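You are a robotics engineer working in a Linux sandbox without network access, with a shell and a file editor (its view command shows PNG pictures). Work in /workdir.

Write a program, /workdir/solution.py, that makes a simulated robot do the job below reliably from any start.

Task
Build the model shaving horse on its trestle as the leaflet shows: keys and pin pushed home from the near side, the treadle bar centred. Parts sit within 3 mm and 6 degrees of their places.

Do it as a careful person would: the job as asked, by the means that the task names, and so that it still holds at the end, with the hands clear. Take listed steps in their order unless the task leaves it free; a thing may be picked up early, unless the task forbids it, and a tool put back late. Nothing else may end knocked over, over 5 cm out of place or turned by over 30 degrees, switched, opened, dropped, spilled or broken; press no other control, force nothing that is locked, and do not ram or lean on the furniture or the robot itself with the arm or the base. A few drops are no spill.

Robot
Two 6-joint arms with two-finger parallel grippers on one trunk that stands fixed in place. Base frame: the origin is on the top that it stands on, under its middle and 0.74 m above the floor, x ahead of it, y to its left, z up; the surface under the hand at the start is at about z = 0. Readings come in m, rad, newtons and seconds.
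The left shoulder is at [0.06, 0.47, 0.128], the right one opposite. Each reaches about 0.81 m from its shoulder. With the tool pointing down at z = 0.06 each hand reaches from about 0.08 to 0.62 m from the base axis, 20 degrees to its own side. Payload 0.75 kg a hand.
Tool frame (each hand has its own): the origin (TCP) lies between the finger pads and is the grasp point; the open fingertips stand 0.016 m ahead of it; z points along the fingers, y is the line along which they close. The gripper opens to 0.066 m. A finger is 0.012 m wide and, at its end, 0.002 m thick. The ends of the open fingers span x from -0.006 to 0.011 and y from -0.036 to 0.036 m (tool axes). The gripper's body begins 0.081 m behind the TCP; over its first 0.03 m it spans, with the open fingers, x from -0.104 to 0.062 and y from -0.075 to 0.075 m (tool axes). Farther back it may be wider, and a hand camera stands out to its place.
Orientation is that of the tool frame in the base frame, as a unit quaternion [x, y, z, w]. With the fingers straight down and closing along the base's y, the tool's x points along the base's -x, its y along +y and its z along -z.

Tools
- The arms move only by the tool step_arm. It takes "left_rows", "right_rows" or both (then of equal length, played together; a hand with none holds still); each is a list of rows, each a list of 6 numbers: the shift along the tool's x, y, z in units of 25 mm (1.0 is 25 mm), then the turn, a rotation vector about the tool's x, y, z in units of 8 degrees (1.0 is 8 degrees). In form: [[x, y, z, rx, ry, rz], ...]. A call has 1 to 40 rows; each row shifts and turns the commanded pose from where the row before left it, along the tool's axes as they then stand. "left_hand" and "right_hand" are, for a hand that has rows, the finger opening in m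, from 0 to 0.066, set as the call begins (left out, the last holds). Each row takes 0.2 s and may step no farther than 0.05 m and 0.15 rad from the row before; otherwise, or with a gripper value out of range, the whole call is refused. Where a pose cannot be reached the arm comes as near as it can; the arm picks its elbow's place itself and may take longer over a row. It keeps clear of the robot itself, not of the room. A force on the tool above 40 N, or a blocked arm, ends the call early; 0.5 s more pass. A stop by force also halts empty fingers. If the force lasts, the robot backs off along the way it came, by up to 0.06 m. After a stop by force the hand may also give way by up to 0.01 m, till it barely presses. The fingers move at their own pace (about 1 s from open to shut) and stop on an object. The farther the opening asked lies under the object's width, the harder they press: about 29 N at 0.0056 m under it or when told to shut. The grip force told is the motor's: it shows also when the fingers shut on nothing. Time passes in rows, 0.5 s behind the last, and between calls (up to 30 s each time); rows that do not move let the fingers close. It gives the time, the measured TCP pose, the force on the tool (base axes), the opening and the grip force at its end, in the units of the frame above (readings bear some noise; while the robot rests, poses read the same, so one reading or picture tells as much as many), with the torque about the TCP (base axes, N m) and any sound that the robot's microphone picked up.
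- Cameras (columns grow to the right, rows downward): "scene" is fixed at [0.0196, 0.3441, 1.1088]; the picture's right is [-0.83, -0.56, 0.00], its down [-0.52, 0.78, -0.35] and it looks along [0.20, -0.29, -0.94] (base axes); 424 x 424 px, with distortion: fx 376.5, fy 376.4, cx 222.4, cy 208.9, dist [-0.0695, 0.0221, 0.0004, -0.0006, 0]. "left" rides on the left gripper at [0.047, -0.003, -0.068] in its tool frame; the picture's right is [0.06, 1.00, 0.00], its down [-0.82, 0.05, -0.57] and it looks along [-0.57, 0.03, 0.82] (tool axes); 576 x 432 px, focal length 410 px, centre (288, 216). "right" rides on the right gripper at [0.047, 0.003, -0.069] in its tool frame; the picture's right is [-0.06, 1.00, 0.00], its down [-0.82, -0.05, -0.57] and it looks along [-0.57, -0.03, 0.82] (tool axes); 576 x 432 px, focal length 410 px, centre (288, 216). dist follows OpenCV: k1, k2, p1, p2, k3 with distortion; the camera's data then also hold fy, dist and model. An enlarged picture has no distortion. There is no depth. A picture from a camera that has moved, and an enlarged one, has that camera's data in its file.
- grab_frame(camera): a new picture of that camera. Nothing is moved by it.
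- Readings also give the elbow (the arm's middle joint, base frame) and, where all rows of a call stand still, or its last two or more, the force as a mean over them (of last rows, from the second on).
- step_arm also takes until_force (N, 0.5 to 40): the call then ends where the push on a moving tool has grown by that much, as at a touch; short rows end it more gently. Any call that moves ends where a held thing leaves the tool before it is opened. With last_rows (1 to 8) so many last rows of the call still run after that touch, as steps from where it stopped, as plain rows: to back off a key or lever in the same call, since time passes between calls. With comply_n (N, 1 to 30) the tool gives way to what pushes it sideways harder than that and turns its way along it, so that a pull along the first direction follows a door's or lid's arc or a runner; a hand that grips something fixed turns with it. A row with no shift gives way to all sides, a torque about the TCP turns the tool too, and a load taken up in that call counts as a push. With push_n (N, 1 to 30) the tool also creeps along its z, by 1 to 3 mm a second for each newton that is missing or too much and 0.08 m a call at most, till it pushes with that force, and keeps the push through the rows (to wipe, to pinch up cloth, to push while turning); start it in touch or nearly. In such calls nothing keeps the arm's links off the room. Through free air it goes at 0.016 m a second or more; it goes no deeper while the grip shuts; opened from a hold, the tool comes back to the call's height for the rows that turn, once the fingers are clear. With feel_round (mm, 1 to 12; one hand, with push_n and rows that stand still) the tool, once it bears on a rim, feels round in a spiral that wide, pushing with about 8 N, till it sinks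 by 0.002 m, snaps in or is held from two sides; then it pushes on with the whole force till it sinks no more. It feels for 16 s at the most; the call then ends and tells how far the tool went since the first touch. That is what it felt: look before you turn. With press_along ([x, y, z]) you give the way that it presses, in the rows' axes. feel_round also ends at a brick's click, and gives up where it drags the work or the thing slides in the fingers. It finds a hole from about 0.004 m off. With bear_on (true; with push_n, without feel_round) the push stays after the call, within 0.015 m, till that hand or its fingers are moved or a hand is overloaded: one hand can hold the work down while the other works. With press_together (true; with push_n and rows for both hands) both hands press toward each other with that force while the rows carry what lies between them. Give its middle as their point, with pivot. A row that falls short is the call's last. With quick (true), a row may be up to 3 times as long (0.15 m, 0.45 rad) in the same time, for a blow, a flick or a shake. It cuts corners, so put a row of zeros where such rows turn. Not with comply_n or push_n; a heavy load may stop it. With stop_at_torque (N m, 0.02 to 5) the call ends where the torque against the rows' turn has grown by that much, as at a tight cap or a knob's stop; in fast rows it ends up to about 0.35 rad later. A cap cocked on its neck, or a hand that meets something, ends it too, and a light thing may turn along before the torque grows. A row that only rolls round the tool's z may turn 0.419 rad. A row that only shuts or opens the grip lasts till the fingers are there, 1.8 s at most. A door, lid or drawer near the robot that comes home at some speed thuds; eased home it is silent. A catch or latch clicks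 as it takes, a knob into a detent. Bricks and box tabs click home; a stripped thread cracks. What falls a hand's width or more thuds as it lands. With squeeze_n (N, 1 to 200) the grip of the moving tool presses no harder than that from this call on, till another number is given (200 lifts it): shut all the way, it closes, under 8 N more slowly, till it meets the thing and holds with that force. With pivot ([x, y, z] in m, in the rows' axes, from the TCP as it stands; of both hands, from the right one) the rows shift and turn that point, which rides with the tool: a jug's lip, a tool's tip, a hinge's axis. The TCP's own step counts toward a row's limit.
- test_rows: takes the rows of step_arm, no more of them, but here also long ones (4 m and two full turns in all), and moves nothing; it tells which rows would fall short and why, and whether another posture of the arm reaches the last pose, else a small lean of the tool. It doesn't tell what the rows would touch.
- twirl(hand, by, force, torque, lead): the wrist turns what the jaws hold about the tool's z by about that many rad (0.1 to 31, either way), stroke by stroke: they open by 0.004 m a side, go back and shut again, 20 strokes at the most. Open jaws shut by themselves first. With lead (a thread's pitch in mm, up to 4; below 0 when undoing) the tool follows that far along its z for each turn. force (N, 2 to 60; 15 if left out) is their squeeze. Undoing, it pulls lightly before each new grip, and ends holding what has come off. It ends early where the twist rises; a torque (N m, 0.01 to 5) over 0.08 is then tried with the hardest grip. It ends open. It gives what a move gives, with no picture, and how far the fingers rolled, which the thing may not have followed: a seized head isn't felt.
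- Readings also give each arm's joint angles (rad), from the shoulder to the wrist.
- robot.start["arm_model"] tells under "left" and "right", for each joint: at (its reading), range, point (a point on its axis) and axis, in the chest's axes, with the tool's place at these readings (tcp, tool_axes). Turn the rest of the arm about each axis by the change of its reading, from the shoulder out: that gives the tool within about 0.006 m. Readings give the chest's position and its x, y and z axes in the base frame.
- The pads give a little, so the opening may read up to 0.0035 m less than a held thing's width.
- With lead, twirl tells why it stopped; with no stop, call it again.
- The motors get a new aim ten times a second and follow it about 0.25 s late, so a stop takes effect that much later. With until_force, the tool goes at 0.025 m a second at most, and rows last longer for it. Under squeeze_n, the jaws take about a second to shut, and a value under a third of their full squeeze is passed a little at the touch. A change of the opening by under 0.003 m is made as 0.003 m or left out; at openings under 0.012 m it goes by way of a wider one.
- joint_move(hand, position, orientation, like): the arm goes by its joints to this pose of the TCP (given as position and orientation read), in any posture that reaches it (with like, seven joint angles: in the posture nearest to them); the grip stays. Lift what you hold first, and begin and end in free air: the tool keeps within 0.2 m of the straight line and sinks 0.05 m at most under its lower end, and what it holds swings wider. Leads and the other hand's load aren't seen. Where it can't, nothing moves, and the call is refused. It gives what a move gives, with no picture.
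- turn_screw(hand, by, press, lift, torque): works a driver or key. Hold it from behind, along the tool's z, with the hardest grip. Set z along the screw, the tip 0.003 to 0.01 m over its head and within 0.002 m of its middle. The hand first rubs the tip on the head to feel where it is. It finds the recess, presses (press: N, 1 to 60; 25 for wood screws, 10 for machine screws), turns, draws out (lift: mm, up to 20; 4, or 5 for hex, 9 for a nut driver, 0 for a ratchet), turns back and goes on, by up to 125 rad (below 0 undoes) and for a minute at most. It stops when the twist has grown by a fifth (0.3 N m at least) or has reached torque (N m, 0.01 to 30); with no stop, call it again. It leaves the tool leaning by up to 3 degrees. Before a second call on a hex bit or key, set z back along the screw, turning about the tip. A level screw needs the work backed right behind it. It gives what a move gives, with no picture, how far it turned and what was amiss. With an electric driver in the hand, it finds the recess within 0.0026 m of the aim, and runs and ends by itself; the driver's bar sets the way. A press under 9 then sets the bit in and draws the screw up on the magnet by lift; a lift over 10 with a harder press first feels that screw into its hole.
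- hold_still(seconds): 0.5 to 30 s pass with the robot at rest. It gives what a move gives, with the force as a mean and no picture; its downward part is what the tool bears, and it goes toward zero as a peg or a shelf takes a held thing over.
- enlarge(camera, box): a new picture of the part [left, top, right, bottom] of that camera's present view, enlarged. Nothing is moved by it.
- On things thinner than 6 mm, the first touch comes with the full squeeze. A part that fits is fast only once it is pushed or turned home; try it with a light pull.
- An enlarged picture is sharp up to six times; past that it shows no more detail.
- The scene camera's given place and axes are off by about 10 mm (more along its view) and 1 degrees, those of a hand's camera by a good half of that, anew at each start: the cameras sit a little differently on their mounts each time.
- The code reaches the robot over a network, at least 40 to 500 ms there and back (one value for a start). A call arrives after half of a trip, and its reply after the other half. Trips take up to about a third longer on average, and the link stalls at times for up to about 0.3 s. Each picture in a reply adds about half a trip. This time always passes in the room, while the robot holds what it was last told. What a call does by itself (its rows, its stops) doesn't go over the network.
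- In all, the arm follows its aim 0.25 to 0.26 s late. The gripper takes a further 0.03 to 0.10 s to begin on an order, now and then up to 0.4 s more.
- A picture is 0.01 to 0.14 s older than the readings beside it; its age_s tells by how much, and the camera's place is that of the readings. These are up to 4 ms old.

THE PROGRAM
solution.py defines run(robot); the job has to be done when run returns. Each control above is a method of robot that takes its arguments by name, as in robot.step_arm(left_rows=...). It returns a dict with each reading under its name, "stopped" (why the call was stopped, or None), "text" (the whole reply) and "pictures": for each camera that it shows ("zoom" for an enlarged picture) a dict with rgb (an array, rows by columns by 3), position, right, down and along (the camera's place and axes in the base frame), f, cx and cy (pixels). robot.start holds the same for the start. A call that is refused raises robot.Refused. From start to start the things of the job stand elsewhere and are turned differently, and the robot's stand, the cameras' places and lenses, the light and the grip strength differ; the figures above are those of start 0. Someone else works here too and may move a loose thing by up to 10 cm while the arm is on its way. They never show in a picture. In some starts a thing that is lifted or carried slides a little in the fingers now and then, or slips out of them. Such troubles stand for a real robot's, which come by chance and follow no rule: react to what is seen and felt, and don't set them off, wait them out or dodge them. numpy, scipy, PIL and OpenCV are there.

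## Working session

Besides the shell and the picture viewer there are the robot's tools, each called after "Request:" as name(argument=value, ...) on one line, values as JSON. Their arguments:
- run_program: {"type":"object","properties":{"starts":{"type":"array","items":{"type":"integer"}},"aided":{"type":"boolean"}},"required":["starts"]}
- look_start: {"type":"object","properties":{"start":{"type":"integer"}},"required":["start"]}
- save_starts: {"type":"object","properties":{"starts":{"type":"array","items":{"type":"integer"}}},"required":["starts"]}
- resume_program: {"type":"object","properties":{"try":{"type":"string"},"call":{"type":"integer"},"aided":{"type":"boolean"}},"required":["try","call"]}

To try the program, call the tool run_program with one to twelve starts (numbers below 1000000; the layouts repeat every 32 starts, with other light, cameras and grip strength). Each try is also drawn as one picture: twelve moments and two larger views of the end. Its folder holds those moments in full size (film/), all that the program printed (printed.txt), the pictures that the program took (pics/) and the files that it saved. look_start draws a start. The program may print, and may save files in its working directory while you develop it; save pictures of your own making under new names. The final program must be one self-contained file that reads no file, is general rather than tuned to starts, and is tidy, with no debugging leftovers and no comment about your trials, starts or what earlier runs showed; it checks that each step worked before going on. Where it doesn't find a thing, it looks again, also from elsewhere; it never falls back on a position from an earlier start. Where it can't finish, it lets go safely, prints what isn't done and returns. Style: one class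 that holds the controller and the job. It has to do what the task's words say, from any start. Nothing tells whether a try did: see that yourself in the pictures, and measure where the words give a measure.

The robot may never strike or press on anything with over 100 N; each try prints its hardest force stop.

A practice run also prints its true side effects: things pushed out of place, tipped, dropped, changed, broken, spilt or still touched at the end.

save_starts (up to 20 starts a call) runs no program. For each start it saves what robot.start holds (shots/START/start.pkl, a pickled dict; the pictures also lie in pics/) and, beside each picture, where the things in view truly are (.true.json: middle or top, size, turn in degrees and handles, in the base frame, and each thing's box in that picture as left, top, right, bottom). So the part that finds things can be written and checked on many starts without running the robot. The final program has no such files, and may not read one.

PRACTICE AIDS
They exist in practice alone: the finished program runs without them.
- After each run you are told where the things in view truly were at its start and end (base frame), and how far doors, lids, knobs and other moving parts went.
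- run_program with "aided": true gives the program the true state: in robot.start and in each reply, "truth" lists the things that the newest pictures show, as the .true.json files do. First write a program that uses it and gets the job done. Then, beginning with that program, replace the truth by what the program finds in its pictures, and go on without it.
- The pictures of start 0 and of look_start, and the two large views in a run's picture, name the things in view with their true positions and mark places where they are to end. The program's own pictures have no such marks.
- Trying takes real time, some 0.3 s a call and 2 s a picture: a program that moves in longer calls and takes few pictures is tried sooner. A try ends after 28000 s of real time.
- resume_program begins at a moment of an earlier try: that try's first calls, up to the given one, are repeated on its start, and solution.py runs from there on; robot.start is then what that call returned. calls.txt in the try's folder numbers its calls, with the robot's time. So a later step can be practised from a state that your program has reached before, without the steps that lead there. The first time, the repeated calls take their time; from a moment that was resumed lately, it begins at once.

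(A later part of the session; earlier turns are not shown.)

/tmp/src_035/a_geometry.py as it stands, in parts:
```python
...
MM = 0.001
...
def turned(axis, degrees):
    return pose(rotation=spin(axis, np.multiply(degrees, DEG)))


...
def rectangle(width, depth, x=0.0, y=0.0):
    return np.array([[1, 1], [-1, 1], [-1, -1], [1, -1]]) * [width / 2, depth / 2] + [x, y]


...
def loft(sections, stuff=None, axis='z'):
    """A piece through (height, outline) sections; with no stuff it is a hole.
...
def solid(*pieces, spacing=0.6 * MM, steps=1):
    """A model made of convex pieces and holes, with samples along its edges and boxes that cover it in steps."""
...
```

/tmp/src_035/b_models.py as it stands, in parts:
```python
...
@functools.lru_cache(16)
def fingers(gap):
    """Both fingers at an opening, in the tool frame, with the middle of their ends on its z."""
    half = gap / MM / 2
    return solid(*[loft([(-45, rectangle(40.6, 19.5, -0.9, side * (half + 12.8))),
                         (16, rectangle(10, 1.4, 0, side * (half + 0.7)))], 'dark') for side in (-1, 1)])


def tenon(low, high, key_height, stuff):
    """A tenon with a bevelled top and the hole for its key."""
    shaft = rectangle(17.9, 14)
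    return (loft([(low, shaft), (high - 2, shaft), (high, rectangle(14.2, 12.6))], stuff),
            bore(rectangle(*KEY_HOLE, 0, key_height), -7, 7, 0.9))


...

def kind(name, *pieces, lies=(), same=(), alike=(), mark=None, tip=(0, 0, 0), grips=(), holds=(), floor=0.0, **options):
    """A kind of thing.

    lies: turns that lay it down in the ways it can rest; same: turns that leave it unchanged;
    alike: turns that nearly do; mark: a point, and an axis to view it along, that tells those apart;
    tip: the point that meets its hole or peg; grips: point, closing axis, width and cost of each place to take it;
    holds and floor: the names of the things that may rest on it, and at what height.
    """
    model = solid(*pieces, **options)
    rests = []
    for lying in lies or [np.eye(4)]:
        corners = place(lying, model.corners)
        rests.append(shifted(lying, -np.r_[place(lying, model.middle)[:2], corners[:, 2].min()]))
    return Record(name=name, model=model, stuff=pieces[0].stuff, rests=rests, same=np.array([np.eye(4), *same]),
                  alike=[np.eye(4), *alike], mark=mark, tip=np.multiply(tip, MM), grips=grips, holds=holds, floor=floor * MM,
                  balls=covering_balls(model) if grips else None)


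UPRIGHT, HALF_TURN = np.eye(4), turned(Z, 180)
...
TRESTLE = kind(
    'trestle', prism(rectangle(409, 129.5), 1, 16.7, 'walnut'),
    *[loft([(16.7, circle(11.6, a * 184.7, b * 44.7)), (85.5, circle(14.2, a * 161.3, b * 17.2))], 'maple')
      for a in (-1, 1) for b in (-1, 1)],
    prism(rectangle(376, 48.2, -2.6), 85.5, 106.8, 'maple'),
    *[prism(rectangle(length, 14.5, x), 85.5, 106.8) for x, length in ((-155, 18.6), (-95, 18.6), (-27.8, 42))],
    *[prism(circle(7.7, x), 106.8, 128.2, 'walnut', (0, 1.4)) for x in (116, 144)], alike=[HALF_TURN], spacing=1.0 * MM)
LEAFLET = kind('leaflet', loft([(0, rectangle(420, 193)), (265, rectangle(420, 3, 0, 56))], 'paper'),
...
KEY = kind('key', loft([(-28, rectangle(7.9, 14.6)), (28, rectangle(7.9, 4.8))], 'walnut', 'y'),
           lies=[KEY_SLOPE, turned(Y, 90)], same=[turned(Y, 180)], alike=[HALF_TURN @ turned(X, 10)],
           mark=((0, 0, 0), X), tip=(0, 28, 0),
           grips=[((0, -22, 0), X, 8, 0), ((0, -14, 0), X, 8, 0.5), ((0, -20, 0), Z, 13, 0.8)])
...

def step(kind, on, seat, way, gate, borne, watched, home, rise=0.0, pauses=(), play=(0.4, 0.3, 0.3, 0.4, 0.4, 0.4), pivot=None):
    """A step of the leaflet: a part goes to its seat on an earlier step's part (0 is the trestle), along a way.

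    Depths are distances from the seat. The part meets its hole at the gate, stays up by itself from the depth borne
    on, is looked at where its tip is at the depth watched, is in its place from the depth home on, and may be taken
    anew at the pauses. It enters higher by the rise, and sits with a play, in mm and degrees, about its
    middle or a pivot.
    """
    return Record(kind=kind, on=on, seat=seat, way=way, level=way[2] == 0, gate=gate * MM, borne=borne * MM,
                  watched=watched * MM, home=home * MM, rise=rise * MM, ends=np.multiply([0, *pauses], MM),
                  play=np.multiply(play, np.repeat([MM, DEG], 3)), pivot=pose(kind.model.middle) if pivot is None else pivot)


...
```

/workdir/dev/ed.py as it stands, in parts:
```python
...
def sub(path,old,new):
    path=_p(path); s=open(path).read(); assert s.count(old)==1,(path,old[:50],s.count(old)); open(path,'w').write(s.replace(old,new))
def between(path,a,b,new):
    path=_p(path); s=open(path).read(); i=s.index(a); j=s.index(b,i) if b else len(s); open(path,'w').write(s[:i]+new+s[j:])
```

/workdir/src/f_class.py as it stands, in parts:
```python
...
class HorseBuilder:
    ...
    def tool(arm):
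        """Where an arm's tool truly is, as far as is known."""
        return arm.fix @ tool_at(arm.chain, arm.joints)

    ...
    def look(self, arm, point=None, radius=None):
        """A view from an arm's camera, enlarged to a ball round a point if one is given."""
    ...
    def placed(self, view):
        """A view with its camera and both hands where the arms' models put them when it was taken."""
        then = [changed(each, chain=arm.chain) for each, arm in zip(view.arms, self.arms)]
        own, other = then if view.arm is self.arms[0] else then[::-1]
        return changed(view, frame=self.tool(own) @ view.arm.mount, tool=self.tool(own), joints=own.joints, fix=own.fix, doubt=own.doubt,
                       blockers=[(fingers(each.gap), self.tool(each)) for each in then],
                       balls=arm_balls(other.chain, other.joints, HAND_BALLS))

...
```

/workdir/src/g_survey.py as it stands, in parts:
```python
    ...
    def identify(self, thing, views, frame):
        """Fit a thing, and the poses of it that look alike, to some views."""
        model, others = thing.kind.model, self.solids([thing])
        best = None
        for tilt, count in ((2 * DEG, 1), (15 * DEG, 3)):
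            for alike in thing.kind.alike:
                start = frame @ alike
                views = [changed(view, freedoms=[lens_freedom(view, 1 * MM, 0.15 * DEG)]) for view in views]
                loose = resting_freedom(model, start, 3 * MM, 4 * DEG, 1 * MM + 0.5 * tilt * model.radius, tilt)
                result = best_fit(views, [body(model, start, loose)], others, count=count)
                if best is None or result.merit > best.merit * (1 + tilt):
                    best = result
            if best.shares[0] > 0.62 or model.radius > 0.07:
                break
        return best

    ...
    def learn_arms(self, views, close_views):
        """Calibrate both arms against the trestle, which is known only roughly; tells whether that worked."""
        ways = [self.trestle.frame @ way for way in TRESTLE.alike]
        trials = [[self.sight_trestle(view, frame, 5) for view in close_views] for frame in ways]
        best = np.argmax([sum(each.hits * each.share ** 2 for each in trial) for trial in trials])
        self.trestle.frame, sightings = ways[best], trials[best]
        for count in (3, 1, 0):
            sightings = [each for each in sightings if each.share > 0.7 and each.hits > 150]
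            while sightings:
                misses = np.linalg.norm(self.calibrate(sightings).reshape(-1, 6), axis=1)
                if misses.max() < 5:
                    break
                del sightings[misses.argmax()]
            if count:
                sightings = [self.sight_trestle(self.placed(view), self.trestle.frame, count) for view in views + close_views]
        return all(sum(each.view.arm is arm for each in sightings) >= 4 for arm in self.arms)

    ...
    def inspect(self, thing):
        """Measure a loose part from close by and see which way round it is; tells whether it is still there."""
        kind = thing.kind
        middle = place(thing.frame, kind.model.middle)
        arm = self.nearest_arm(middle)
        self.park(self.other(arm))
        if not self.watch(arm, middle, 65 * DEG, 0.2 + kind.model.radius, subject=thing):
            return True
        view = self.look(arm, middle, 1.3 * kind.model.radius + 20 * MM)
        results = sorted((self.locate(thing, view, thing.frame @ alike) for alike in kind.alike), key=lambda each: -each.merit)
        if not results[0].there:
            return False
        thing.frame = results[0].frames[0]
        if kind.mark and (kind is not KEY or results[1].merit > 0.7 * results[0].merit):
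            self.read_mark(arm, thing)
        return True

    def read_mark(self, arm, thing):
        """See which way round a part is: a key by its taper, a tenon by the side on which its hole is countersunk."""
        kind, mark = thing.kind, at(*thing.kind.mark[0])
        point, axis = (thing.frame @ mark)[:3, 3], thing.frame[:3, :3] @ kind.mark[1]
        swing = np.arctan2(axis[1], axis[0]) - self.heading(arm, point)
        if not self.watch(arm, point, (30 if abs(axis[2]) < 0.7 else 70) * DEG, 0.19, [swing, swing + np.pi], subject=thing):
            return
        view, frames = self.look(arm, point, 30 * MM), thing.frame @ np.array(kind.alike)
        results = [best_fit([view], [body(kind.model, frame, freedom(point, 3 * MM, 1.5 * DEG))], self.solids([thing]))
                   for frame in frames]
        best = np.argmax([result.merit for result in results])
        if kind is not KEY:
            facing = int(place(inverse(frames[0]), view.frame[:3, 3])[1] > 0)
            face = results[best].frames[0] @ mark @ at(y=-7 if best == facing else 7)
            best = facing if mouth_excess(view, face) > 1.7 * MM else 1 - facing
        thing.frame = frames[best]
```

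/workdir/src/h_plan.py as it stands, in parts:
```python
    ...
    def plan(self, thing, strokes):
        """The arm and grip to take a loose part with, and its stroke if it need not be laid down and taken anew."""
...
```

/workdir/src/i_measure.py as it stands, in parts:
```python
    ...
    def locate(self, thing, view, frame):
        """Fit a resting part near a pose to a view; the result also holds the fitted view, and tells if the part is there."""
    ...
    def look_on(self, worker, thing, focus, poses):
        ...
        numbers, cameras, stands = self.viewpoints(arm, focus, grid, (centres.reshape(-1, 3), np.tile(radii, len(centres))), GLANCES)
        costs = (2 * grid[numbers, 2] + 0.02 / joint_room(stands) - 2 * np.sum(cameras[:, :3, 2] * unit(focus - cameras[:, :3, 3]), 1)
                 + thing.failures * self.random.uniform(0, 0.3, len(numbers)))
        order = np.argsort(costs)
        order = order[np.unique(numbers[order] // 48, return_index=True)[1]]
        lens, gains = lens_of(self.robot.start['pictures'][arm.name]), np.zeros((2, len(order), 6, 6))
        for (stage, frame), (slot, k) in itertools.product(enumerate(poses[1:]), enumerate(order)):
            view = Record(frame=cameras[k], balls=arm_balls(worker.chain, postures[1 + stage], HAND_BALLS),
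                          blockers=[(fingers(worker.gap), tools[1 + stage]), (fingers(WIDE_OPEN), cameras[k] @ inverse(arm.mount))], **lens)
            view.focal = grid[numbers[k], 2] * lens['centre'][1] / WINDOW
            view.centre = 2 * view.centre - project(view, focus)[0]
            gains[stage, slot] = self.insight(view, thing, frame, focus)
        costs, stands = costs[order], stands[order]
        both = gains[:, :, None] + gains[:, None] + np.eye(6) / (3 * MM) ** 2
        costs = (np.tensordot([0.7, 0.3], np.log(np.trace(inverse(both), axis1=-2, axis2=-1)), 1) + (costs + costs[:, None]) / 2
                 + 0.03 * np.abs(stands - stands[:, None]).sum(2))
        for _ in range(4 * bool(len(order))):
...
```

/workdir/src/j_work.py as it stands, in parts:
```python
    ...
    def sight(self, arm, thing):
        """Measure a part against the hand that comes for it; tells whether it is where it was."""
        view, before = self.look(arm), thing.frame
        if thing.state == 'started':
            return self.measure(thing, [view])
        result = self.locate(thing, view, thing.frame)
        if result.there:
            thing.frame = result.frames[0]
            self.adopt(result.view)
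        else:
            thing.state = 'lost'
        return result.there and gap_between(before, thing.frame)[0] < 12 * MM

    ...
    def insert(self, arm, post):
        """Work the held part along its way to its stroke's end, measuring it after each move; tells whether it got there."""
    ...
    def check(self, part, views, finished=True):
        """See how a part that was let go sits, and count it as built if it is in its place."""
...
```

```bash
cd /workdir && cat src/c_vision.py src/c_vision2.py
```

```text
# ---------------------------------------------------------------- pictures

EDGE_BIAS = (0.3, 0.1 * MM)


def lens_of(picture):
    return dict(focal=picture['f'], centre=np.array([picture['cx'], picture['cy']]) - 0.5,
                size=np.array(np.shape(picture['rgb'])[1::-1]))


def make_view(picture):
    """A hand camera's picture, with the camera's pose as given."""
    rgb = np.asarray(picture['rgb'])
    axes = Rotation.from_matrix(np.c_[picture['right'], picture['down'], picture['along']]).as_matrix()
    return Record(rgb=rgb, tone=cv2.GaussianBlur(np.sqrt(rgb.astype(np.float32) + 8), (0, 0), 0.7), **lens_of(picture),
                  frame=pose(picture['position'], axes), blockers=[], balls=None, freedoms=(), creep=np.eye(4))


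def project(view, points):
    """Pixels and depths of points."""
    local = (points - view.frame[:3, 3]) @ view.frame[:3, :3]
    depth = np.maximum(local[..., 2], 0.005)
    return local[..., :2] / depth[..., None] * view.focal + view.centre, depth


def point_at(view, pixels, height):
    """Where the rays of pixels meet the level plane at a height."""
    rays = (pixels - view.centre) / view.focal @ view.frame[:3, :2].T + view.frame[:3, 2]
    return view.frame[:3, 3] + rays * (height - view.frame[2, 3]) / np.minimum(rays[..., 2:], -0.05)


def in_picture(view, pixels, margin=3):
    return np.all((pixels >= margin) & (pixels < view.size - 1 - margin), axis=-1)


def lookup(image, pixels):
    pixels = pixels.astype(np.float32)
    return cv2.remap(image, pixels[..., 0], pixels[..., 1], cv2.INTER_LINEAR, borderMode=cv2.BORDER_REPLICATE)


def in_sight(eye, points, centres, radii):
    """Which points no ball hides from the eye."""
    lengths = np.linalg.norm(points - eye, axis=1)[:, None]
    along = unit(points - eye) @ (centres - eye).T
    nearest = np.clip(along, 0, lengths)
    return np.all(np.sum((centres - eye) ** 2, 1) - 2 * along * nearest + nearest ** 2 > radii ** 2, 1)


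def visible_edges(view, model, frame, others=(), pitch=4.0):
    """Samples of the edges that a model shows in a view, with their normals in the picture.

    The samples of one line share its error, so the more there are, the less say each has.
    """
    eye = view.frame[:3, 3]
    sight = place(inverse(frame), eye) - model.points
    facing = np.einsum('nkj,nj->nk', model.normals, sight) > 0
    outline = facing[:, 0] != facing[:, 1]
    density = np.linalg.norm(np.cross(model.tangents, sight), axis=1) / np.sum(sight ** 2, 1)
    index = np.flatnonzero((outline | (facing.all(1) & model.sharp))
                           & (model.rank < density * view.focal * model.spacing / pitch))
    points = place(frame, model.points[index])
    pixels, depth = project(view, points)
    keep = in_picture(view, pixels) & (depth > 0.03)
    for other, other_frame in [(model, frame), *others, *view.blockers]:
        keep[keep] = thickness(other, other_frame, eye, points[keep]) < 0.3 * MM
    if view.balls:
        keep[keep] = in_sight(eye, points[keep], *view.balls)
    index, points, pixels = index[keep], points[keep], pixels[keep]
    along = unit(project(view, points + model.tangents[index] @ frame[:3, :3].T * 0.1 * MM)[0] - pixels)
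    weight, lines = np.where(outline[index], 1.0, 0.5), model.lines[index]
    shared = np.bincount(lines)[lines] * (EDGE_BIAS[0] ** 2 + (EDGE_BIAS[1] * view.focal / depth[keep]) ** 2)
    return Record(points=points, pixels=pixels, across=np.c_[-along[:, 1], along[:, 0]],
                  weight=weight, say=weight / (1 + shared * pitch / 8))


def edge_strength(slope):
    return 1 - 1 / (1 + (np.maximum(slope - 0.12, 0) / 0.35) ** 2)


def edge_maps(view):
    """For each of eight bearings, how near each pixel is to a picture edge that runs across that bearing."""
    right, down = (cv2.Sobel(view.tone, -1, *order, scale=0.25) for order in ((1, 0), (0, 1)))
    xx, xy, yy = (cv2.GaussianBlur(np.einsum('ijk,ijk->ij', *pair), (0, 0), 1) for pair in ((right, right), (right, down), (down, down)))
    strength, doubled = edge_strength(np.sqrt(xx + yy)), np.arctan2(2 * xy, xx - yy)
    return np.array([cv2.GaussianBlur(cv2.dilate(strength * np.exp(5 * np.cos(doubled - k * np.pi / 4) - 5), np.ones((3, 3))), (0, 0), 1.5)
                     for k in range(8)])


def edge_peaks(view, edges, reach, count=4):
    """Offsets and strengths of the strongest picture edges across each sample."""
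    steps = np.arange(-reach - 2, reach + 3)
    line = edges.pixels[:, None] + edges.across[:, None] * steps[:, None]
    along = edges.across[:, None, ::-1] * [1.5, -1.5]
    profile = sum(lookup(view.tone, line + side * along) for side in (-1, 0, 1)) / 3
    slope = np.linalg.norm(profile[:, 2:] - profile[:, :-2], axis=2)
    before, here, after = slope[:, :-2], slope[:, 1:-1], slope[:, 2:]
    strength = np.where((here >= before) & (here > after), here, 0)
    offset = steps[2:-2] + np.clip(0.5 * (before - after) / np.minimum(before - 2 * here + after, -1e-6), -0.5, 0.5)
    best = np.argsort(-strength, 1)[:, :count]
    return np.take_along_axis(offset, best, 1), edge_strength(np.take_along_axis(strength, best, 1))


def mouth_excess(view, face):
    """By how much, in width and height together, a key hole's mouth in the middle of a face is larger than the hole."""
    excess = 0.0
    for across, along, size in ((X, Z, KEY_HOLE[0]), (Z, X, KEY_HOLE[1])):
        steps = np.arange(-size / 2 - 2.6, size / 2 + 2.6, 0.1)
        points = (steps[:, None, None] * across + np.linspace(-3, 3, 40)[:, None] * along) * MM
        profile = lookup(view.tone, project(view, place(face, points))[0]).mean(1)
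        slope = np.linalg.norm(profile[4:] - profile[:-4], axis=1)
        edges = steps[3:-3][(slope[1:-1] > 0.25) & (slope[1:-1] >= np.maximum(slope[:-2], slope[2:]))]
        excess += edges.max(initial=size / 2) - edges.min(initial=-size / 2) - size
    return excess * MM


def freedom(centre, shift, angle, axes=np.eye(3)):
    """A way in which poses may be off: spreads of shifts along, and of turns about, axes through a centre.

    Its amounts, counted in those spreads, are how far they are taken to be off.
    """
    return Record(centre=np.array(centre), basis=block_diag(axes * shift, axes * angle), amounts=np.zeros(6))


def moved(frame, *freedoms):
    for each in reversed(freedoms):
        twist = each.basis @ each.amounts
        frame = pose(each.centre + twist[:3], turn(twist[3:])) @ shifted(frame, -each.centre)
    return frame


def freedoms_of(items):
    return list({id(each): each for item in items for each in item.freedoms}.values())


def set_amounts(freedoms, amounts):
    for each, six in zip(freedoms, amounts.reshape(-1, 6)):
        each.amounts = six


def body(model, frame, *freedoms, held=False):
    """A model to be fitted; one that is held has moved in each view by that view's creep."""
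    return Record(model=model, frame=frame, freedoms=freedoms, held=held)


def changed(record, **fields):
    return Record(**{**vars(record), **fields})


def pixel_rates(view, points, freedom):
    """How the pixels of points move with a freedom's amounts."""
    pixels, depth = project(view, points)
    axes, slant = view.frame[:3, :3].T, (pixels - view.centre) / view.focal
    pull = (axes[:2] - slant[:, :, None] * axes[2]) * (view.focal / depth)[:, None, None]
    return np.concatenate([pull, np.cross((points - freedom.centre)[:, None], pull)], 2) @ freedom.basis


def moving_edges(views, bodies, others, free, pitch, reach):
    """The edge samples of bodies in views that the free freedoms move, with their rates and the picture edges near them."""
    frames, samples = [moved(item.frame, *item.freedoms) for item in bodies], []
    for (v, view), (k, item) in itertools.product(enumerate(views), enumerate(bodies)):
        solids = [(each.model, view.creep @ frame if each.held else frame) for each, frame in zip(bodies, frames)]
        signs = [(id(each) in map(id, item.freedoms)) - (id(each) in map(id, view.freedoms)) for each in free]
        view = changed(view, frame=moved(view.frame, *view.freedoms))
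        edges = any(signs) and visible_edges(view, *solids[k], [*others, *solids[:k], *solids[k + 1:]], pitch)
        if edges and len(edges.points):
            edges.rates = np.concatenate([sign * pixel_rates(view, edges.points, each) if sign else np.zeros((len(edges.points), 2, 6))
                                          for sign, each in zip(signs, free)], 2)
            edges.rows = np.einsum('ni,nij->nj', edges.across, edges.rates)
            edges.view, edges.body = np.outer([v, k], np.ones(len(edges.points), int))
            edges.offsets, edges.strengths = edge_peaks(view, edges, reach)
            samples.append(vars(edges))
    return Record(**{name: np.concatenate([each[name] for each in samples]) for name in samples[0]}) if samples else None


def fit(views, bodies, others=(), free=None, spread=2.5):
    """Move bodies and cameras, within their freedoms or the free ones, till the bodies' edges lie on the pictures' edges.

    Gives the bodies' poses, how many edge samples of each body found an edge in each view, and which share that is.
    """
    free = free or freedoms_of([*views, *bodies])
    amounts, last = np.concatenate([each.amounts for each in free]), False
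    information, (hits, totals), votes = np.eye(len(amounts)), np.zeros((2, len(views), len(bodies))), 0.0
    while not last:
        edges, start, last = moving_edges(views, bodies, others, free, 4, int(2 * spread) + 2), amounts, spread < 1
        if edges is None:
            break
        for _ in range(6):
            misses = edges.offsets - (edges.rows @ (amounts - start))[:, None]
            likely = edges.strengths * np.exp(-0.5 * (misses / spread) ** 2)
            likely *= edges.say[:, None] / (likely.sum(1, keepdims=True) + 0.25) * 0.3 / spread ** 2
            information = np.eye(len(amounts)) + edges.rows.T @ (edges.rows * likely.sum(1)[:, None])
            amounts = amounts + np.linalg.solve(information, edges.rows.T @ np.sum(likely * misses, 1) - amounts)
            spread = max(0.8, spread * 0.9)
        set_amounts(free, amounts)
        if last:
            found = np.max(edges.strengths * np.exp(-0.5 * (misses / 1.2) ** 2), 1)
            np.add.at(hits, (edges.view, edges.body), edges.weight * found)
            np.add.at(totals, (edges.view, edges.body), edges.weight)
            votes = np.sqrt(edges.weight * edges.say) @ found
    share = hits.sum() / max(totals.sum(), 5)
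    return Record(frames=[moved(item.frame, *item.freedoms) for item in bodies], amounts=amounts, information=information,
                  hits=hits, shares=hits.sum(0) / np.maximum(totals.sum(0), 5), share=share,
                  merit=1.6 * votes * share - 0.25 * amounts @ amounts)


def promising_starts(views, edges, first, count):
    """Some unlike amounts, found by climbing from many at random, for which edge samples come near like picture edges."""
    random, maps = np.random.default_rng(1), np.array([edge_maps(view) for view in views])
    layers = 8 * edges.view + np.round(np.arctan2(*edges.across.T[::-1]) * 8 / np.pi).astype(int) % 8
    votes, wide = np.sqrt(edges.weight * edges.say), np.abs(edges.rates).max((0, 1)) > 2.5
    rows, rates = edges.rows[:, wide], edges.rates[:, :, wide].astype(np.float32)
    stride = inverse(np.linalg.cholesky(rows.T @ (rows * votes[:, None]) / votes.sum() / 2 ** 2 + 6 * np.eye(wide.sum())))

    def scores(steps):
        x, y = (np.clip(steps.astype(np.float32) @ rates[:, k].T + edges.pixels[:, k].astype(np.float32) + 0.5, 0,
                        maps.shape[3 - k] - 1).astype(np.int32) for k in (0, 1))
        return maps.ravel()[(layers * maps.shape[2] + y) * maps.shape[3] + x] @ votes - 0.15 * np.sum((first[wide] + steps) ** 2, -1)

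    steps = random.normal(size=(600 * count, wide.sum())) * random.uniform(0.3, 1.6, (600 * count, 1))
    steps = steps[np.argsort(-scores(steps))[:10 * count]]
    for size in (1.5, 1.2, 1, 0.7, 0.5, 0.3):
        brood = steps[:, None] + size * random.normal(size=(len(steps), 24, wide.sum())) @ stride * np.linspace(0, 1.5, 24)[:, None]
        steps = brood[np.arange(len(steps)), scores(brood).argmax(1)]
    starts = [first]
    for step in steps[np.argsort(-scores(steps))]:
        start = first + step @ np.eye(len(first))[wide]
        if len(starts) <= count and all(np.abs(edges.rows @ (start - other)).max() > 4 for other in starts):
            starts.append(start)
    return starts


def best_fit(views, bodies, others=(), free=None, count=3):
    """The best of a fit from where things are taken to be and of fits from some promising places round about."""
    free = free or freedoms_of([*views, *bodies])
    edges, first, results = moving_edges(views, bodies, others, free, 7, 1), np.concatenate([each.amounts for each in free]), []
    for start in promising_starts(views, edges, first, count) if edges else [first]:
        set_amounts(free, start)
        results.append(fit(views, bodies, others, free))
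    best = max(results, key=lambda result: result.merit)
    set_amounts(free, best.amounts)
    return best


# ---------------------------------------------------------------- finding things by colour and outline

# Each stuff's colour against the table's, in the terms of log_colours, and its spreads.
STUFFS = {'table': ((0, 0, -0.1), (0.05, 0.04, 0.4)), 'maple': ((0.29, -0.25, 0.4), (0.045, 0.07, 0.38)),
          'cherry': ((0.53, -0.36, -0.2), (0.05, 0.08, 0.38)), 'walnut': ((0.47, -0.15, -0.45), (0.05, 0.075, 0.33)),
          'brass': ((0, -0.8, 0.15), (0.11, 0.25, 0.4)), 'leather': ((0, -0.37, 0.05), (0.04, 0.05, 0.25)),
          'dark': ((0.33, -0.08, -0.95), (0.04, 0.09, 0.35)), 'paper': ((0.35, -0.03, 0.6), (0.035, 0.06, 0.3))}


def log_colours(view):
    """Each pixel's purpleness, blueness and brightness; the first hardly changes with the light."""
    red, green, blue = cv2.split(np.log(cv2.GaussianBlur(view.rgb.astype(np.float32), (0, 0), 0.8) + 6))
    return cv2.merge([red - green + 0.7 * (blue - green), blue - green, green])


def table_colour(views):
    """The colour of the table, which is the greenest large surface in some views."""
    colours = np.concatenate([log_colours(view)[::6, ::6].reshape(-1, 3) for view in views])
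    return np.median(colours[colours[:, 0] < np.percentile(colours[:, 0], 10) + 0.1], 0)


def stuff_shares(view, table):
    """How likely each pixel is to show each stuff."""
    channels = cv2.split(log_colours(view) - np.float32(table))
    odds = {stuff: np.exp(-0.5 * sum(((channel - m) / s) ** 2 for channel, m, s in zip(channels, mean, spread)))
            / float(np.prod(spread)) for stuff, (mean, spread) in STUFFS.items()}
    total = sum(odds.values()) + 1
    return {stuff: each / total for stuff, each in odds.items()}


def scaled(view, scale, corner=(0, 0), size=None):
    """The lens of a view's picture when it is scaled and then cut from a corner."""
    return changed(view, focal=view.focal * scale, centre=(view.centre + 0.5) * scale - 0.5 - corner,
                   size=view.size * scale if size is None else size)


def sketch(view, model, frame):
    """A picture of a model in which each pixel holds the number of its stuff, from one on."""
    canvas = np.zeros(view.size[::-1], np.uint8)
    for piece in model.pieces:
        pixels, depth = project(view, place(frame, piece.rings.reshape(-1, 3)))
        if piece.stuff and depth.max() > 0.02:
            cv2.fillConvexPoly(canvas, cv2.convexHull(np.int32(np.clip(pixels, -30000, 30000) * 16)),
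                               1 + list(STUFFS).index(piece.stuff), shift=4)
    return canvas


def grown(mask, by):
    return cv2.dilate(mask.astype(np.uint8), cv2.getStructuringElement(cv2.MORPH_ELLIPSE, (2 * by + 1,) * 2)) > 0


def ground_points(view):
    """Where each pixel's ray meets the table's plane."""
    return point_at(view, np.mgrid[:view.size[0], :view.size[1]].T, 0.0)


def evidence(view, solids, limits):
    """For each stuff, where a view shows it and where another; left out is what solids cover or lies off limits."""
    ground = ground_points(view)[..., :2]
    covered = np.any((ground < limits[0]) | (ground > limits[1]), -1)
    for model, frame in [*solids, *view.blockers]:
        covered |= sketch(view, model, frame) > 0
    free = np.float32(~grown(covered, 3))
    shares = {stuff: share * free for stuff, share in stuff_shares(view, view.arm.table).items() if stuff != 'dark'}
    known = sum(shares.values())
    return {stuff: cv2.merge([share, known - share]) for stuff, share in shares.items()}


def patches_of(view, signs, kind):
    """The middles of the patches in a view that could be part of a thing of some kind."""
    _, _, stats, middles = cv2.connectedComponentsWithStats(np.uint8(signs[kind.stuff][..., 0] > 0.5))
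    points = point_at(view, middles[1:], 0.012)
    areas = stats[1:, cv2.CC_STAT_AREA] * (project(view, points)[1] / view.focal) ** 2
    whole = np.prod(np.sort(np.ptp(kind.model.corners, axis=0))[1:])
    return points[(areas > 0.06 * whole) & (areas < 3 * whole)]


def match_outline(view, signs, model, frames, slack):
    """Slide a model's outline, in each of some poses at one place, over a view's evidence.

    Gives for each pose the share of its area that is borne out, and where it then stands.
    """
    middle = place(frames, model.middle[None])[:, 0].mean(0)
    pixel, depth = project(view, middle)
    scale = min(1.0, 30 * depth / (model.radius * view.focal))
    half, slide = 44, int(slack * view.focal * scale / depth) + 1
    corner = np.round((pixel + 0.5) * scale) - half
    small = scaled(view, scale, corner, (2 * half, 2 * half))
    cut = np.c_[np.eye(2), slide - corner]
    patches = {stuff: cv2.warpAffine(cv2.resize(signs[stuff], None, fx=scale, fy=scale, interpolation=cv2.INTER_AREA),
                                     cut, (2 * (half + slide),) * 2) for stuff in model.stuffs}
    own = sum(patch[..., 0] for patch in patches.values())
    results = []
    for frame in frames:
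        drawn = sketch(small, model, frame)
        scores = -0.7 * cv2.matchTemplate(own, np.float32(grown(drawn, 4) & ~grown(drawn, 1)), cv2.TM_CCORR)
        for stuff, patch in patches.items():
            scores += cv2.matchTemplate(patch[..., 0] - patch[..., 1],
                                        np.float32(drawn == 1 + list(STUFFS).index(stuff)), cv2.TM_CCORR)
        _, score, _, where = cv2.minMaxLoc(scores)
        start = place(frame, model.middle)
        end = point_at(view, project(view, start)[0] + (np.array(where) - slide) / scale, start[2])
        results.append((score / max(np.count_nonzero(drawn), 1), shifted(frame, end - start)))
    return results


def turned_about_middle(model, frame, angles):
    middle = place(frame, model.middle)
    return pose(middle, spin(Z, angles)) @ shifted(frame, -middle)


def best_outline(view, signs, model, frame, slack):
    """The score and pose of the best match of a model near a pose, however it is turned about the upright."""
    for swing, step in ((180, 9), (18, 6), (6, 2)):
        frames = turned_about_middle(model, frame, np.arange(-swing, swing + 1, step) * DEG)
        score, frame = max(match_outline(view, signs, model, frames, slack), key=lambda result: result[0])
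        slack *= 0.4
    return score, frame


def agreement(views_and_signs, model, frame):
    """How far the colours in some views bear out a model at a pose, from -1 to 1."""
    score, area = 0.0, 0.0
    for view, sign in views_and_signs:
        drawn = sketch(view, model, frame)
        ring = grown(drawn, 7) & ~grown(drawn, 3)
        for stuff in model.stuffs:
            inside = sign[stuff][drawn == 1 + list(STUFFS).index(stuff)].sum(0)
            score += inside[0] - inside[1] - 0.7 * sign[stuff][ring, 0].sum()
            area += inside.sum()
    return score / (area + 60)


def breed(gain, tries, spreads, random):
    """The values of most gain, bred from some tries with ever less scatter."""
    for scatter in 0.6 ** np.arange(7):
        best = np.array(sorted(tries, key=gain)[-5:])
        tries = np.r_[best, np.repeat(best, 10, 0) + scatter * random.normal(0, spreads, (50, len(spreads)))]
    return best[-1]


def cover_colour(views, signs, model, random):
    """The pose in which a model too large for any one view covers most of its own colours and least of others."""
    small = [scaled(view, 1 / 8, size=view.size // 8) for view in views]
    gains = [cv2.resize(sum(sign[stuff][..., 0] for stuff in model.stuffs) - sign['table'] @ np.float32([1, 0.25]),
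                        view.size, interpolation=cv2.INTER_AREA) for view, sign in zip(small, signs)]

    def gain(place_and_yaw):
        frame = flat_pose(*place_and_yaw)
        return sum(each[sketch(view, model, frame) > 0].sum() for view, each in zip(small, gains))

    spots = np.concatenate([point_at(view, np.argwhere(each.T > np.min([0.5, each.max() - 1e-6])), model.middle[2])
                            for view, each in zip(small, gains)])
    tries = np.c_[random.choice(spots[:, :2], 300), random.uniform(-np.pi, np.pi, 300)]
    return flat_pose(*breed(gain, tries, (0.05, 0.08, 0.5), random))


def resting_freedom(model, frame, shift, yaw, height=0.0, tilt=0.0):
    return freedom(place(frame, model.middle), [shift, shift, height], [tilt, tilt, yaw])


def lens_freedom(view, shift, angle):
    return freedom(view.frame[:3, 3], shift, angle)
```

```bash
cd /workdir && cat dev/hook.py && cat mk.sh lg ins && cat dev/ed.py
```

```text
"""Dev harness: logs, saves overlays and checkpoints around the real solution code."""
import sys,os,io,glob,time,pickle,traceback
import numpy as np
def error(s,t,truth,G):
    d=truth['things'] if isinstance(truth,dict) else truth
    T=[x for x in d if x['name']=='model trestle']
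    if not T: return None
    a=np.radians(T[0]['yaw']); R=np.array([[np.cos(a),np.sin(a),0],[-np.sin(a),np.cos(a),0],[0,0,1]]); c=np.array(T[0]['centre'])*[1,1,0]
    est=G['place'](G['inverse'](s.trestle.frame)@t.frame,t.kind.model.middle)
    if abs((G['yaw_of'](s.trestle.frame)-a+np.pi)%(2*np.pi)-np.pi)>1.5: R=R*np.array([[-1],[-1],[1]])
    e=min((est-R@(np.array(x['centre'])-c) for x in d if t.kind.name.split()[-1] in x['name']),key=np.linalg.norm,default=None)
    return None if e is None else e*1000
def versus(s,t,truth,G):
    e=error(s,t,truth,G); return '' if e is None else f' ERR {e}'
def install(G,opts):
    B=G['HorseBuilder']; cv2=G['cv2']; MM=.001; DEG=np.pi/180
    np.set_printoptions(precision=1,suppress=True,linewidth=200)
    S=type('S',(),dict(n=opts.get('n0',0),t0=time.time(),depth=0,log=None,truth=[],k=0,last=None,views=0))
    def P(*a):
        if S.log is None: S.log=open('log.txt','w')
        print(f'[{S.n} {time.time()-S.t0:.0f}s]'+' '*S.depth,*a,file=S.log); S.log.flush()
    class Spy:
        def __init__(s,r): s._r=r; s.start=r.start; s.Refused=r.Refused
        def __getattr__(s,n):
            def f(**k):
                if time.time()-S.t0>opts.get('tmax',2400) or os.path.exists('/tmp/kill'): raise KeyboardInterrupt
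                try: r=getattr(s._r,n)(**k); S.n+=1
                except s.Refused as e: S.n+=1; P('REFUSED',n,str(e)[:200]); raise
                if r.get('truth'): S.truth=r['truth']
                if r.get('stopped'): P('STOP',r['stopped'])
                for l in r.get('text','').split('\n'):
                    if any(w in l for w in('reach','leant','sound','heard','microphone')): P('TEXT',l[:220])
                return r
            return f
    def overlay(view,items,others=()):
        im=view.rgb.copy()
        for i,(m,f) in enumerate(items):
            e=G['visible_edges'](view,m,f,[x for j,x in enumerate(items) if j!=i]+list(others),pitch=3)
            q=np.round(e.pixels).astype(int); im[q[:,1],q[:,0]]=(0,255,255) if i==len(items)-1 else (255,0,255)
        return im
    bf=G['best_fit']
    def best_fit(views,bodies,others=(),*a,**k):
        r=bf(views,bodies,others,*a,**k); S.last=r; S.args=(views,bodies,others); return r
    G['best_fit']=best_fit
    def shot(name):
        r=S.last; views,bodies,others=S.args; os.makedirs('ov',exist_ok=True); S.k+=1
        ims=[overlay(G['changed'](v,frame=G['moved'](v.frame,*v.freedoms)),[(b.model,v.creep@f if b.held else f) for b,f in zip(bodies,r.frames)],others) for v in views]
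        h=max(i.shape[0] for i in ims); ims=[np.pad(i,((0,h-i.shape[0]),(0,0),(0,0))) for i in ims]
        cv2.imwrite(f'ov/{S.k:03d}_{name}.jpg',np.concatenate(ims,1)[...,::-1],[1,92]); return f'#{S.k}'
    me=G['mouth_excess']
    def mouth(view,face):
        r=me(view,face); P(f'MOUTH {r/MM:.2f} eye {view.frame[:3,3]} face {face[:3,3]}',shot('mouth'))
        pickle.dump(dict(rgb=view.rgb,frame=view.frame,focal=view.focal,centre=view.centre,size=view.size,face=face,truth=S.truth),open(f'mouth{S.n}.pkl','wb')); return r
    G['mouth_excess']=mouth
    ft=G['fit']
    def fit(views,bodies,others=(),*a,**k):
        r=ft(views,bodies,others,*a,**k); S.lastfit=(r,(views,bodies,others)); return r
    G['fit']=fit
    def fshot(s,t,vs):
        o=s.solids([t]); b=[G['body'](t.kind.model,t.frame,G['freedom'](t.frame[:3,3],1e-5,1e-5))]; r=ft(vs,b,o,spread=0.9)
        S.last=r; S.args=(vs,b,o); return shot('dep')+f' sh {r.share:.2f} hits {r.hits[:,0].round()}'
    def mshot(s,r,p,t,vs):
        if t.state!='held' and r: return None
        S.last,S.args=S.lastfit; L=S.last
        return f'{shot("all")} sh {L.share:.2f}/{L.shares[-1]:.2f} hits {L.hits[:,-1].round()}{L.hits[:,:-1].sum(1).round()} arm {tw(p[vs[0].arm.name][0],s.tool(vs[0].arm))}'+(f' grip {tw(p[vs[0].arm.name][1],vs[0].arm.grip)} creep {np.linalg.norm(G["twist_between"](vs[0].tool,S.args[0][-1].creep@vs[0].tool)[:3])/MM:.1f}' if vs[0].arm.load else '')
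    def tw(a,b): t=G['twist_between'](a,b); return f'{t[:3]/MM}{t[3:]/DEG}'
    def brief(x):
        if hasattr(x,'drawn'): return x.name[0].upper()
        if hasattr(x,'state'): return f'{x.kind.name}:{x.state}'+('' if x.frame is None else f'@{x.frame[:3,3]*100}')
        if isinstance(x,(int,float,str,np.floating)): return f'{x:.4g}' if not isinstance(x,str) else x
        return ''
    def wrap(name,after=None,enter=False):
        f=getattr(B,name)
        def g(self,*a,**k):
            if enter: P('>',name,*[b for b in map(brief,a) if b])
            pre={x.name:(self.tool(x),getattr(x,'grip',None)) for x in self.arms}
            S.depth+=enter; t=time.time()
            try: r=f(self,*a,**k)
            finally: S.depth-=enter
            m=after(self,r,pre,*a) if after else ''
            if m is not None: P('<' if enter else '-',name,r if isinstance(r,(bool,np.bool_)) else '',m,f'({time.time()-t:.0f}s)' if time.time()-t>6 else '')
            return r
        setattr(B,name,g)
    for n in('explore','search','inspect','pick','put_down','insert','release','build'): wrap(n,enter=True)
    wrap('check',lambda s,r,p,t,*a:f'{brief(t)} depth {t.depth/MM:.1f}')
    for n in('pinch','examine'): wrap(n,enter=True)
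    wrap('find_trestle',lambda s,r,p:f'{shot("tre")} sh {S.last.share:.2f} {s.trestle.frame[:2,3]*100} {G["yaw_of"](s.trestle.frame)/DEG:.1f}')
    wrap('squeeze',lambda s,r,p,a:f'gap {a.gap/MM:.1f}')
    wrap('find_depth',lambda s,r,p,t,vs:f'{fshot(s,t,vs)} depth {t.depth/MM:.1f}')
    wrap('find',lambda s,r,p,t,v:brief(t))
    wrap('travel',lambda s,r,p,a,*x:None if r else brief(a))
    wrap('watch',lambda s,r,p,a,*x:None if r else brief(a))
    wrap('look_on',lambda s,r,p,a,t,f,ps:'NONE' if r is None else f'eyes '+' '.join(str(((G["tool_at"](s.other(a).chain,q)@s.other(a).mount)[:3,3]-f)*100) for q in r.stands))
    wrap('learn_arms',lambda s,r,p,*a:f'{s.trestle.frame[:2,3]*100} {G["yaw_of"](s.trestle.frame)/DEG:.1f}')
    wrap('find_walls',lambda s,r,p,*a:f'{s.walls*100}')
    wrap('locate',lambda s,r,p,t,v,f:f'{shot("loc")} sh {r.share:.2f} col {r.colour:.2f} m {r.merit:.0f} d {tw(f,r.frames[0])} arm {tw(v.tool,G["moved"](v.tool,*r.view.freedoms))}')
    wrap('fit_grip',lambda s,r,p,a,v,*x:None if r[1]<0.1 and S.last.share>.5 else f'sh {S.last.share:.2f} gain {r[1]:.2f} gap {a.gap*1000:.1f} {tw(a.grip,r[0])}'+shot("grip"))
    wrap('measure',mshot)
    wrap('glide',lambda s,r,p,a,t,*x:f'{brief(a)} by {(t[:3,3]-p[a.name][0][:3,3])/MM} left {tw(s.tool(a),t)}')
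    wrap('wiggle',lambda s,r,p,a,t,*x:f'{brief(a)} r {x[1]/MM:.1f} left {tw(s.tool(a),t)}')
    wrap('approach',lambda s,r,p,a,t,*x:f'{brief(a)} left {tw(s.tool(a),t)}')
    def prog(s,r,p,t):
        w=s.on_way(t.stroke,r[0]); K=s.trestle.frame[:3,:3].T
        return f'depth {r[0]/MM:.1f} off {K@(G["place"](t.frame,t.kind.tip)-G["place"](w,t.kind.tip))/MM} ang {K@G["twist_between"](w,t.frame)[3:]/DEG}{versus(s,t,S.truth,G)}'
    wrap('progress',prog)
    def plan(s,r,p,t,*a):
        if not np.isfinite(r.cost): return brief(t)+' NONE'
        T=t.frame@r.grip.tools[0]
        return f'{brief(t)} {brief(r.arm)} cost {r.cost:.1f} at {r.grip.tools[0][:3,3]/MM} z {T[:3,2]} w {r.grip.widths[0]/MM:.0f} '+(f'side {r.stroke.side} end {r.stroke.end/MM:.0f}' if r.stroke else 'relay')
    wrap('plan',plan); wrap('plan_onward',plan)
    fo=B.follow; S.moves=[]
    def follow(self,arm,postures,*a,**k):
        j0=arm.joints; r=fo(self,arm,postures,*a,**k)
        S.moves.append(dict(n=S.n,arm=arm.name,by=sys._getframe(1).f_code.co_name,j0=j0,j=arm.joints,aim=arm.aim,way=arm.way,cmd=arm.aim-self.lag(arm,arm.aim),slack=arm.slack,load=arm.load.kind.name if arm.load else '',depth=getattr(arm.load,'depth',0),stop=not r,path=np.array(postures)[-6:]))
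        return r
    B.follow=follow
    kinds={k.name:k for k in G['KIT']}
    class Pk(pickle.Pickler):
        def persistent_id(s,o):
            if isinstance(o,G['Record']) and hasattr(o,'rests'): return o.name
    class Un(pickle.Unpickler):
        def persistent_load(s,n): return kinds[n]
    def dump(name):
        f=getattr(B,name)
        def g(self,*a):
            strip=lambda x: G['changed'](x,tone=None) if hasattr(x,'tone') else [strip(y) for y in x] if isinstance(x,list) else x
            os.makedirs('cor',exist_ok=True)
            Pk(open(f'cor/{S.n:04d}_{name}.pkl','wb')).dump(({k:v for k,v in vars(self).items() if k!='robot'},[strip(x) for x in a],S.truth))
            return f(self,*a)
        setattr(B,name,g)
    if opts.get('cor'): dump('measure'); dump('locate')
    fl=B.find_leaflet
    def find_leaflet(self,views):
        self.robot.hold_still(seconds=0.5); d={k:v for k,v in vars(self).items() if k!='robot'}
        Pk(open('views.pkl','wb')).dump((d,[G['changed'](v,tone=None) for v in views],S.truth)); return fl(self,views)
    B.find_leaflet=find_leaflet
    adv=B.advance
    def advance(self,number):
        step=G['LEAFLET_STEPS'][number-1]
        S.n0=S.n; self.robot.hold_still(seconds=0.5)
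        if S.truth: pickle.dump(S.truth,open(f'truth{S.n}.pkl','wb'))
        Pk(open(f'state{S.n}.pkl','wb')).dump({k:v for k,v in vars(self).items() if k!='robot'}); P('=== checkpoint',S.n,step.kind.name)
        if os.path.exists('/tmp/stop') or number>opts.get('upto',99) or sum(t.failures for t in self.things)>opts.get('fails',5): raise KeyboardInterrupt
        return adv(self,number)
    B.advance=advance
    def run(robot):
        spy=Spy(robot); os.environ['OMP_NUM_THREADS']='1'; cv2.setNumThreads(1)
        try:
            if opts.get('state'):
                e=B.__new__(B); vars(e).update(Un(open(opts['state'],'rb')).load()); e.robot=spy
                pics=Un(open(os.path.dirname(opts['state'])+'/start.pkl','rb')).load(); spy.start=pics
                pickle.dump(pics,open('start.pkl','wb'))
                B.explore=lambda s:True
                for t in e.things: t.pinches=getattr(t,'pinches',0)
                for a in e.arms: a.troubles=getattr(a,'troubles',[])
                if 'built' in vars(e):
                    old=vars(e).pop('built'); e.trestle.state='built'; e.parts=old+[None]*(13-len(old))
                    for t in old[1:]: t.stroke=G['Record'](side=1,home=0,end=0.0); t.depth=0.0
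                for t,st in zip(e.parts[1:],G['LEAFLET_STEPS']):
                    if t is not None and getattr(t,'stroke',None): t.stroke.step=st
            else:
                pickle.dump(robot.start,open('start.pkl','wb')); e=B(spy)
            if 'main' in opts: opts['main'](e,P,S)
            else: e.run()
        except KeyboardInterrupt: P('stopped')
        except Exception: P(traceback.format_exc()); print('CRASH')
        P('END'); pickle.dump(S.moves,open('moves.pkl','wb'))
    G['run']=run; G['Un']=Un; S.G=G
#!/bin/bash
# mk.sh            -> final solution.py;  mk.sh "opts" -> dev build with hooks
cd /workdir; cat src/*.py > solution.py
if [ $# -gt 0 ]; then printf '\nimport sys; sys.path.insert(0,"/workdir/dev"); import hook; hook.install(globals(),dict(%s))\n' "$1" >> solution.py; fi
timeout 100 python3 -c "exec(open('solution.py').read())"
#!/bin/bash
# lg run from to [pattern]
awk -v a=$2 -v b=$3 '{n=substr($1,2)+0; if(n>=a&&n<=b)print}' /workdir/runs/$1*/log.txt | grep -E "${4:-.}" | sed -E 's/^\[([0-9]+) [0-9]+s\] */\1 /; s/ True//; s/ +/ /g; s/\[ /[/g; s/ \]/]/g; s/- //; s/progress //; s/measure/A/; s/hits //' | cut -c1-${W:-130}
#!/usr/bin/env python3
"""ins RUNPREFIX [part] [maxrounds]: one line per insertion: depth(lateral off | vision error)"""
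import sys,glob,re,numpy as np
part=sys.argv[2] if len(sys.argv)>2 else ''; mx=int(sys.argv[3]) if len(sys.argv)>3 else 14
for f in sorted(glob.glob(f'/workdir/runs/{sys.argv[1]}*/log.txt')):
    cur=None; name=''
    for l in open(f):
        m=re.match(r'\[(\d+) (\d+)s\] *(.*)',l)
        if not m: continue
        n,t,s=int(m[1]),int(m[2]),m[3]
        if s.startswith('=== checkpoint'): name=s.split(None,3)[3]
        if s.startswith('> insert'): cur=[]; n0=n; arm=s[-1]
        elif s.startswith('< insert') and cur is not None:
            if part in name: print(f.split('/')[-2][9:],name,arm,n0,f'+{n-n0}',s.split()[2],' '.join(cur if len(cur)<=mx else cur[:mx//2]+[f'..{len(cur)-mx}..']+cur[-mx//2:]))
            cur=None
        elif cur is not None:
            if 'progress' in s:
                v=[np.array(x.split(),float) for x in re.findall(r'\[([^]]*)\]',s)]; d=float(s.split('depth')[1].split()[0])
                ax=[0,2] if name in('key','pin','treadle bar') else [0,1]
                cur.append(f'{d:.0f}({np.linalg.norm(v[0]):.1f}'+(f'|{np.linalg.norm(v[2][ax]):.1f})' if len(v)>2 else ')'))
            elif 'wiggle' in s: cur.append('W')
            elif 'STOP' in s: cur.append('STOP')
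import os
def _p(path): return '/workdir/'+path if '/' in path or '.' in path else f'/workdir/src/{path}.py'
def sub(path,old,new):
    path=_p(path); s=open(path).read(); assert s.count(old)==1,(path,old[:50],s.count(old)); open(path,'w').write(s.replace(old,new))
def between(path,a,b,new):
    path=_p(path); s=open(path).read(); i=s.index(a); j=s.index(b,i) if b else len(s); open(path,'w').write(s[:i]+new+s[j:])
```

```bash
cd /workdir && cat > /tmp/e1.py <<'EOF'
import sys; sys.path.insert(0,'/workdir/dev')
from ed import *
# look-alikes
sub('b_models' if 'def kind(' in open('/workdir/src/b_models.py').read() else 'a_geometry',"alike=[np.eye(4), *alike], mark=mark","alike=np.array([np.eye(4), *alike]), mark=mark")
sub('b_models',"alike=[HALF_TURN @ turned(X, 10)],","alike=[HALF_TURN],")
sub('b_models','''def step(kind, on,''','''def look_alikes(kind, frame):
    """A resting thing's pose and, if there is one, another in which it would look nearly the same."""
    frames = frame @ kind.alike
    if kind is KEY:
        frames[1] = frames[1] @ turned(X, -10 * round(frame[2, 2]))
    return frames


def step(kind, on,''')
sub('g_survey','''            for alike in thing.kind.alike:
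                start = frame @ alike
''','''            for start in look_alikes(thing.kind, frame):
''')
sub('g_survey',"ways = [self.trestle.frame @ way for way in TRESTLE.alike]","ways = look_alikes(TRESTLE, self.trestle.frame)")
sub('g_survey',"results = sorted((self.locate(thing, view, thing.frame @ alike) for alike in kind.alike), key=lambda each: -each.merit)",
 "results = sorted((self.locate(thing, view, frame) for frame in look_alikes(kind, thing.frame)), key=lambda each: -each.merit)")
sub('g_survey',"self.look(arm, point, 30 * MM), thing.frame @ np.array(kind.alike)","self.look(arm, point, 30 * MM), look_alikes(kind, thing.frame)")
# lost after a failed pick
sub('j_work','''            if thing.state == 'started':
                self.check(thing, None)
        elif plan.stroke:''','''            if thing.state == 'started':
                self.check(thing, None)
            elif thing.state == 'loose':
                thing.state = 'lost'
        elif plan.stroke:''')
# fingers of the other hand count as wider
p='b_models' if 'def fingers(' in open('/workdir/src/b_models.py').read() else 'a_geometry'
between(p,'def fingers(gap):','def tenon(','''def fingers(gap, wider=0.0):
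    """Both fingers at an opening, in the tool frame, with the middle of their ends on its z."""
    half = gap / MM / 2
    return solid(*[loft([(-45, rectangle(40.6 + wider, 19.5, -0.9, side * (half + 12.8))),
                         (16, rectangle(10 + wider, 1.4, 0, side * (half + 0.7)))], 'dark') for side in (-1, 1)])


''')
sub('f_class',"blockers=[(fingers(each.gap), self.tool(each)) for each in then]","blockers=[(fingers(each.gap, 7 * (each is other)), self.tool(each)) for each in then]")
sub('i_measure',"blockers=[(fingers(worker.gap), tools[1 + stage])","blockers=[(fingers(worker.gap, 7), tools[1 + stage])")
EOF
python3 /tmp/e1.py; ls runs/035_start103 | grep -v -E '^(state|truth|mouth)'; tail -30 runs/035_start103/printed.txt | cut -c1-250; ls runs/035_start103/../ | tail -8
```

```text
calls.txt
cor
film
film.png
log.txt
moves.pkl
ov
pics
printed.txt
solution.py
start.pkl
views.pkl
The shaving horse is built.
034_start101
034_start104
034_start96
034_start98
035_start102
035_start103
035_start106
035_start133
```

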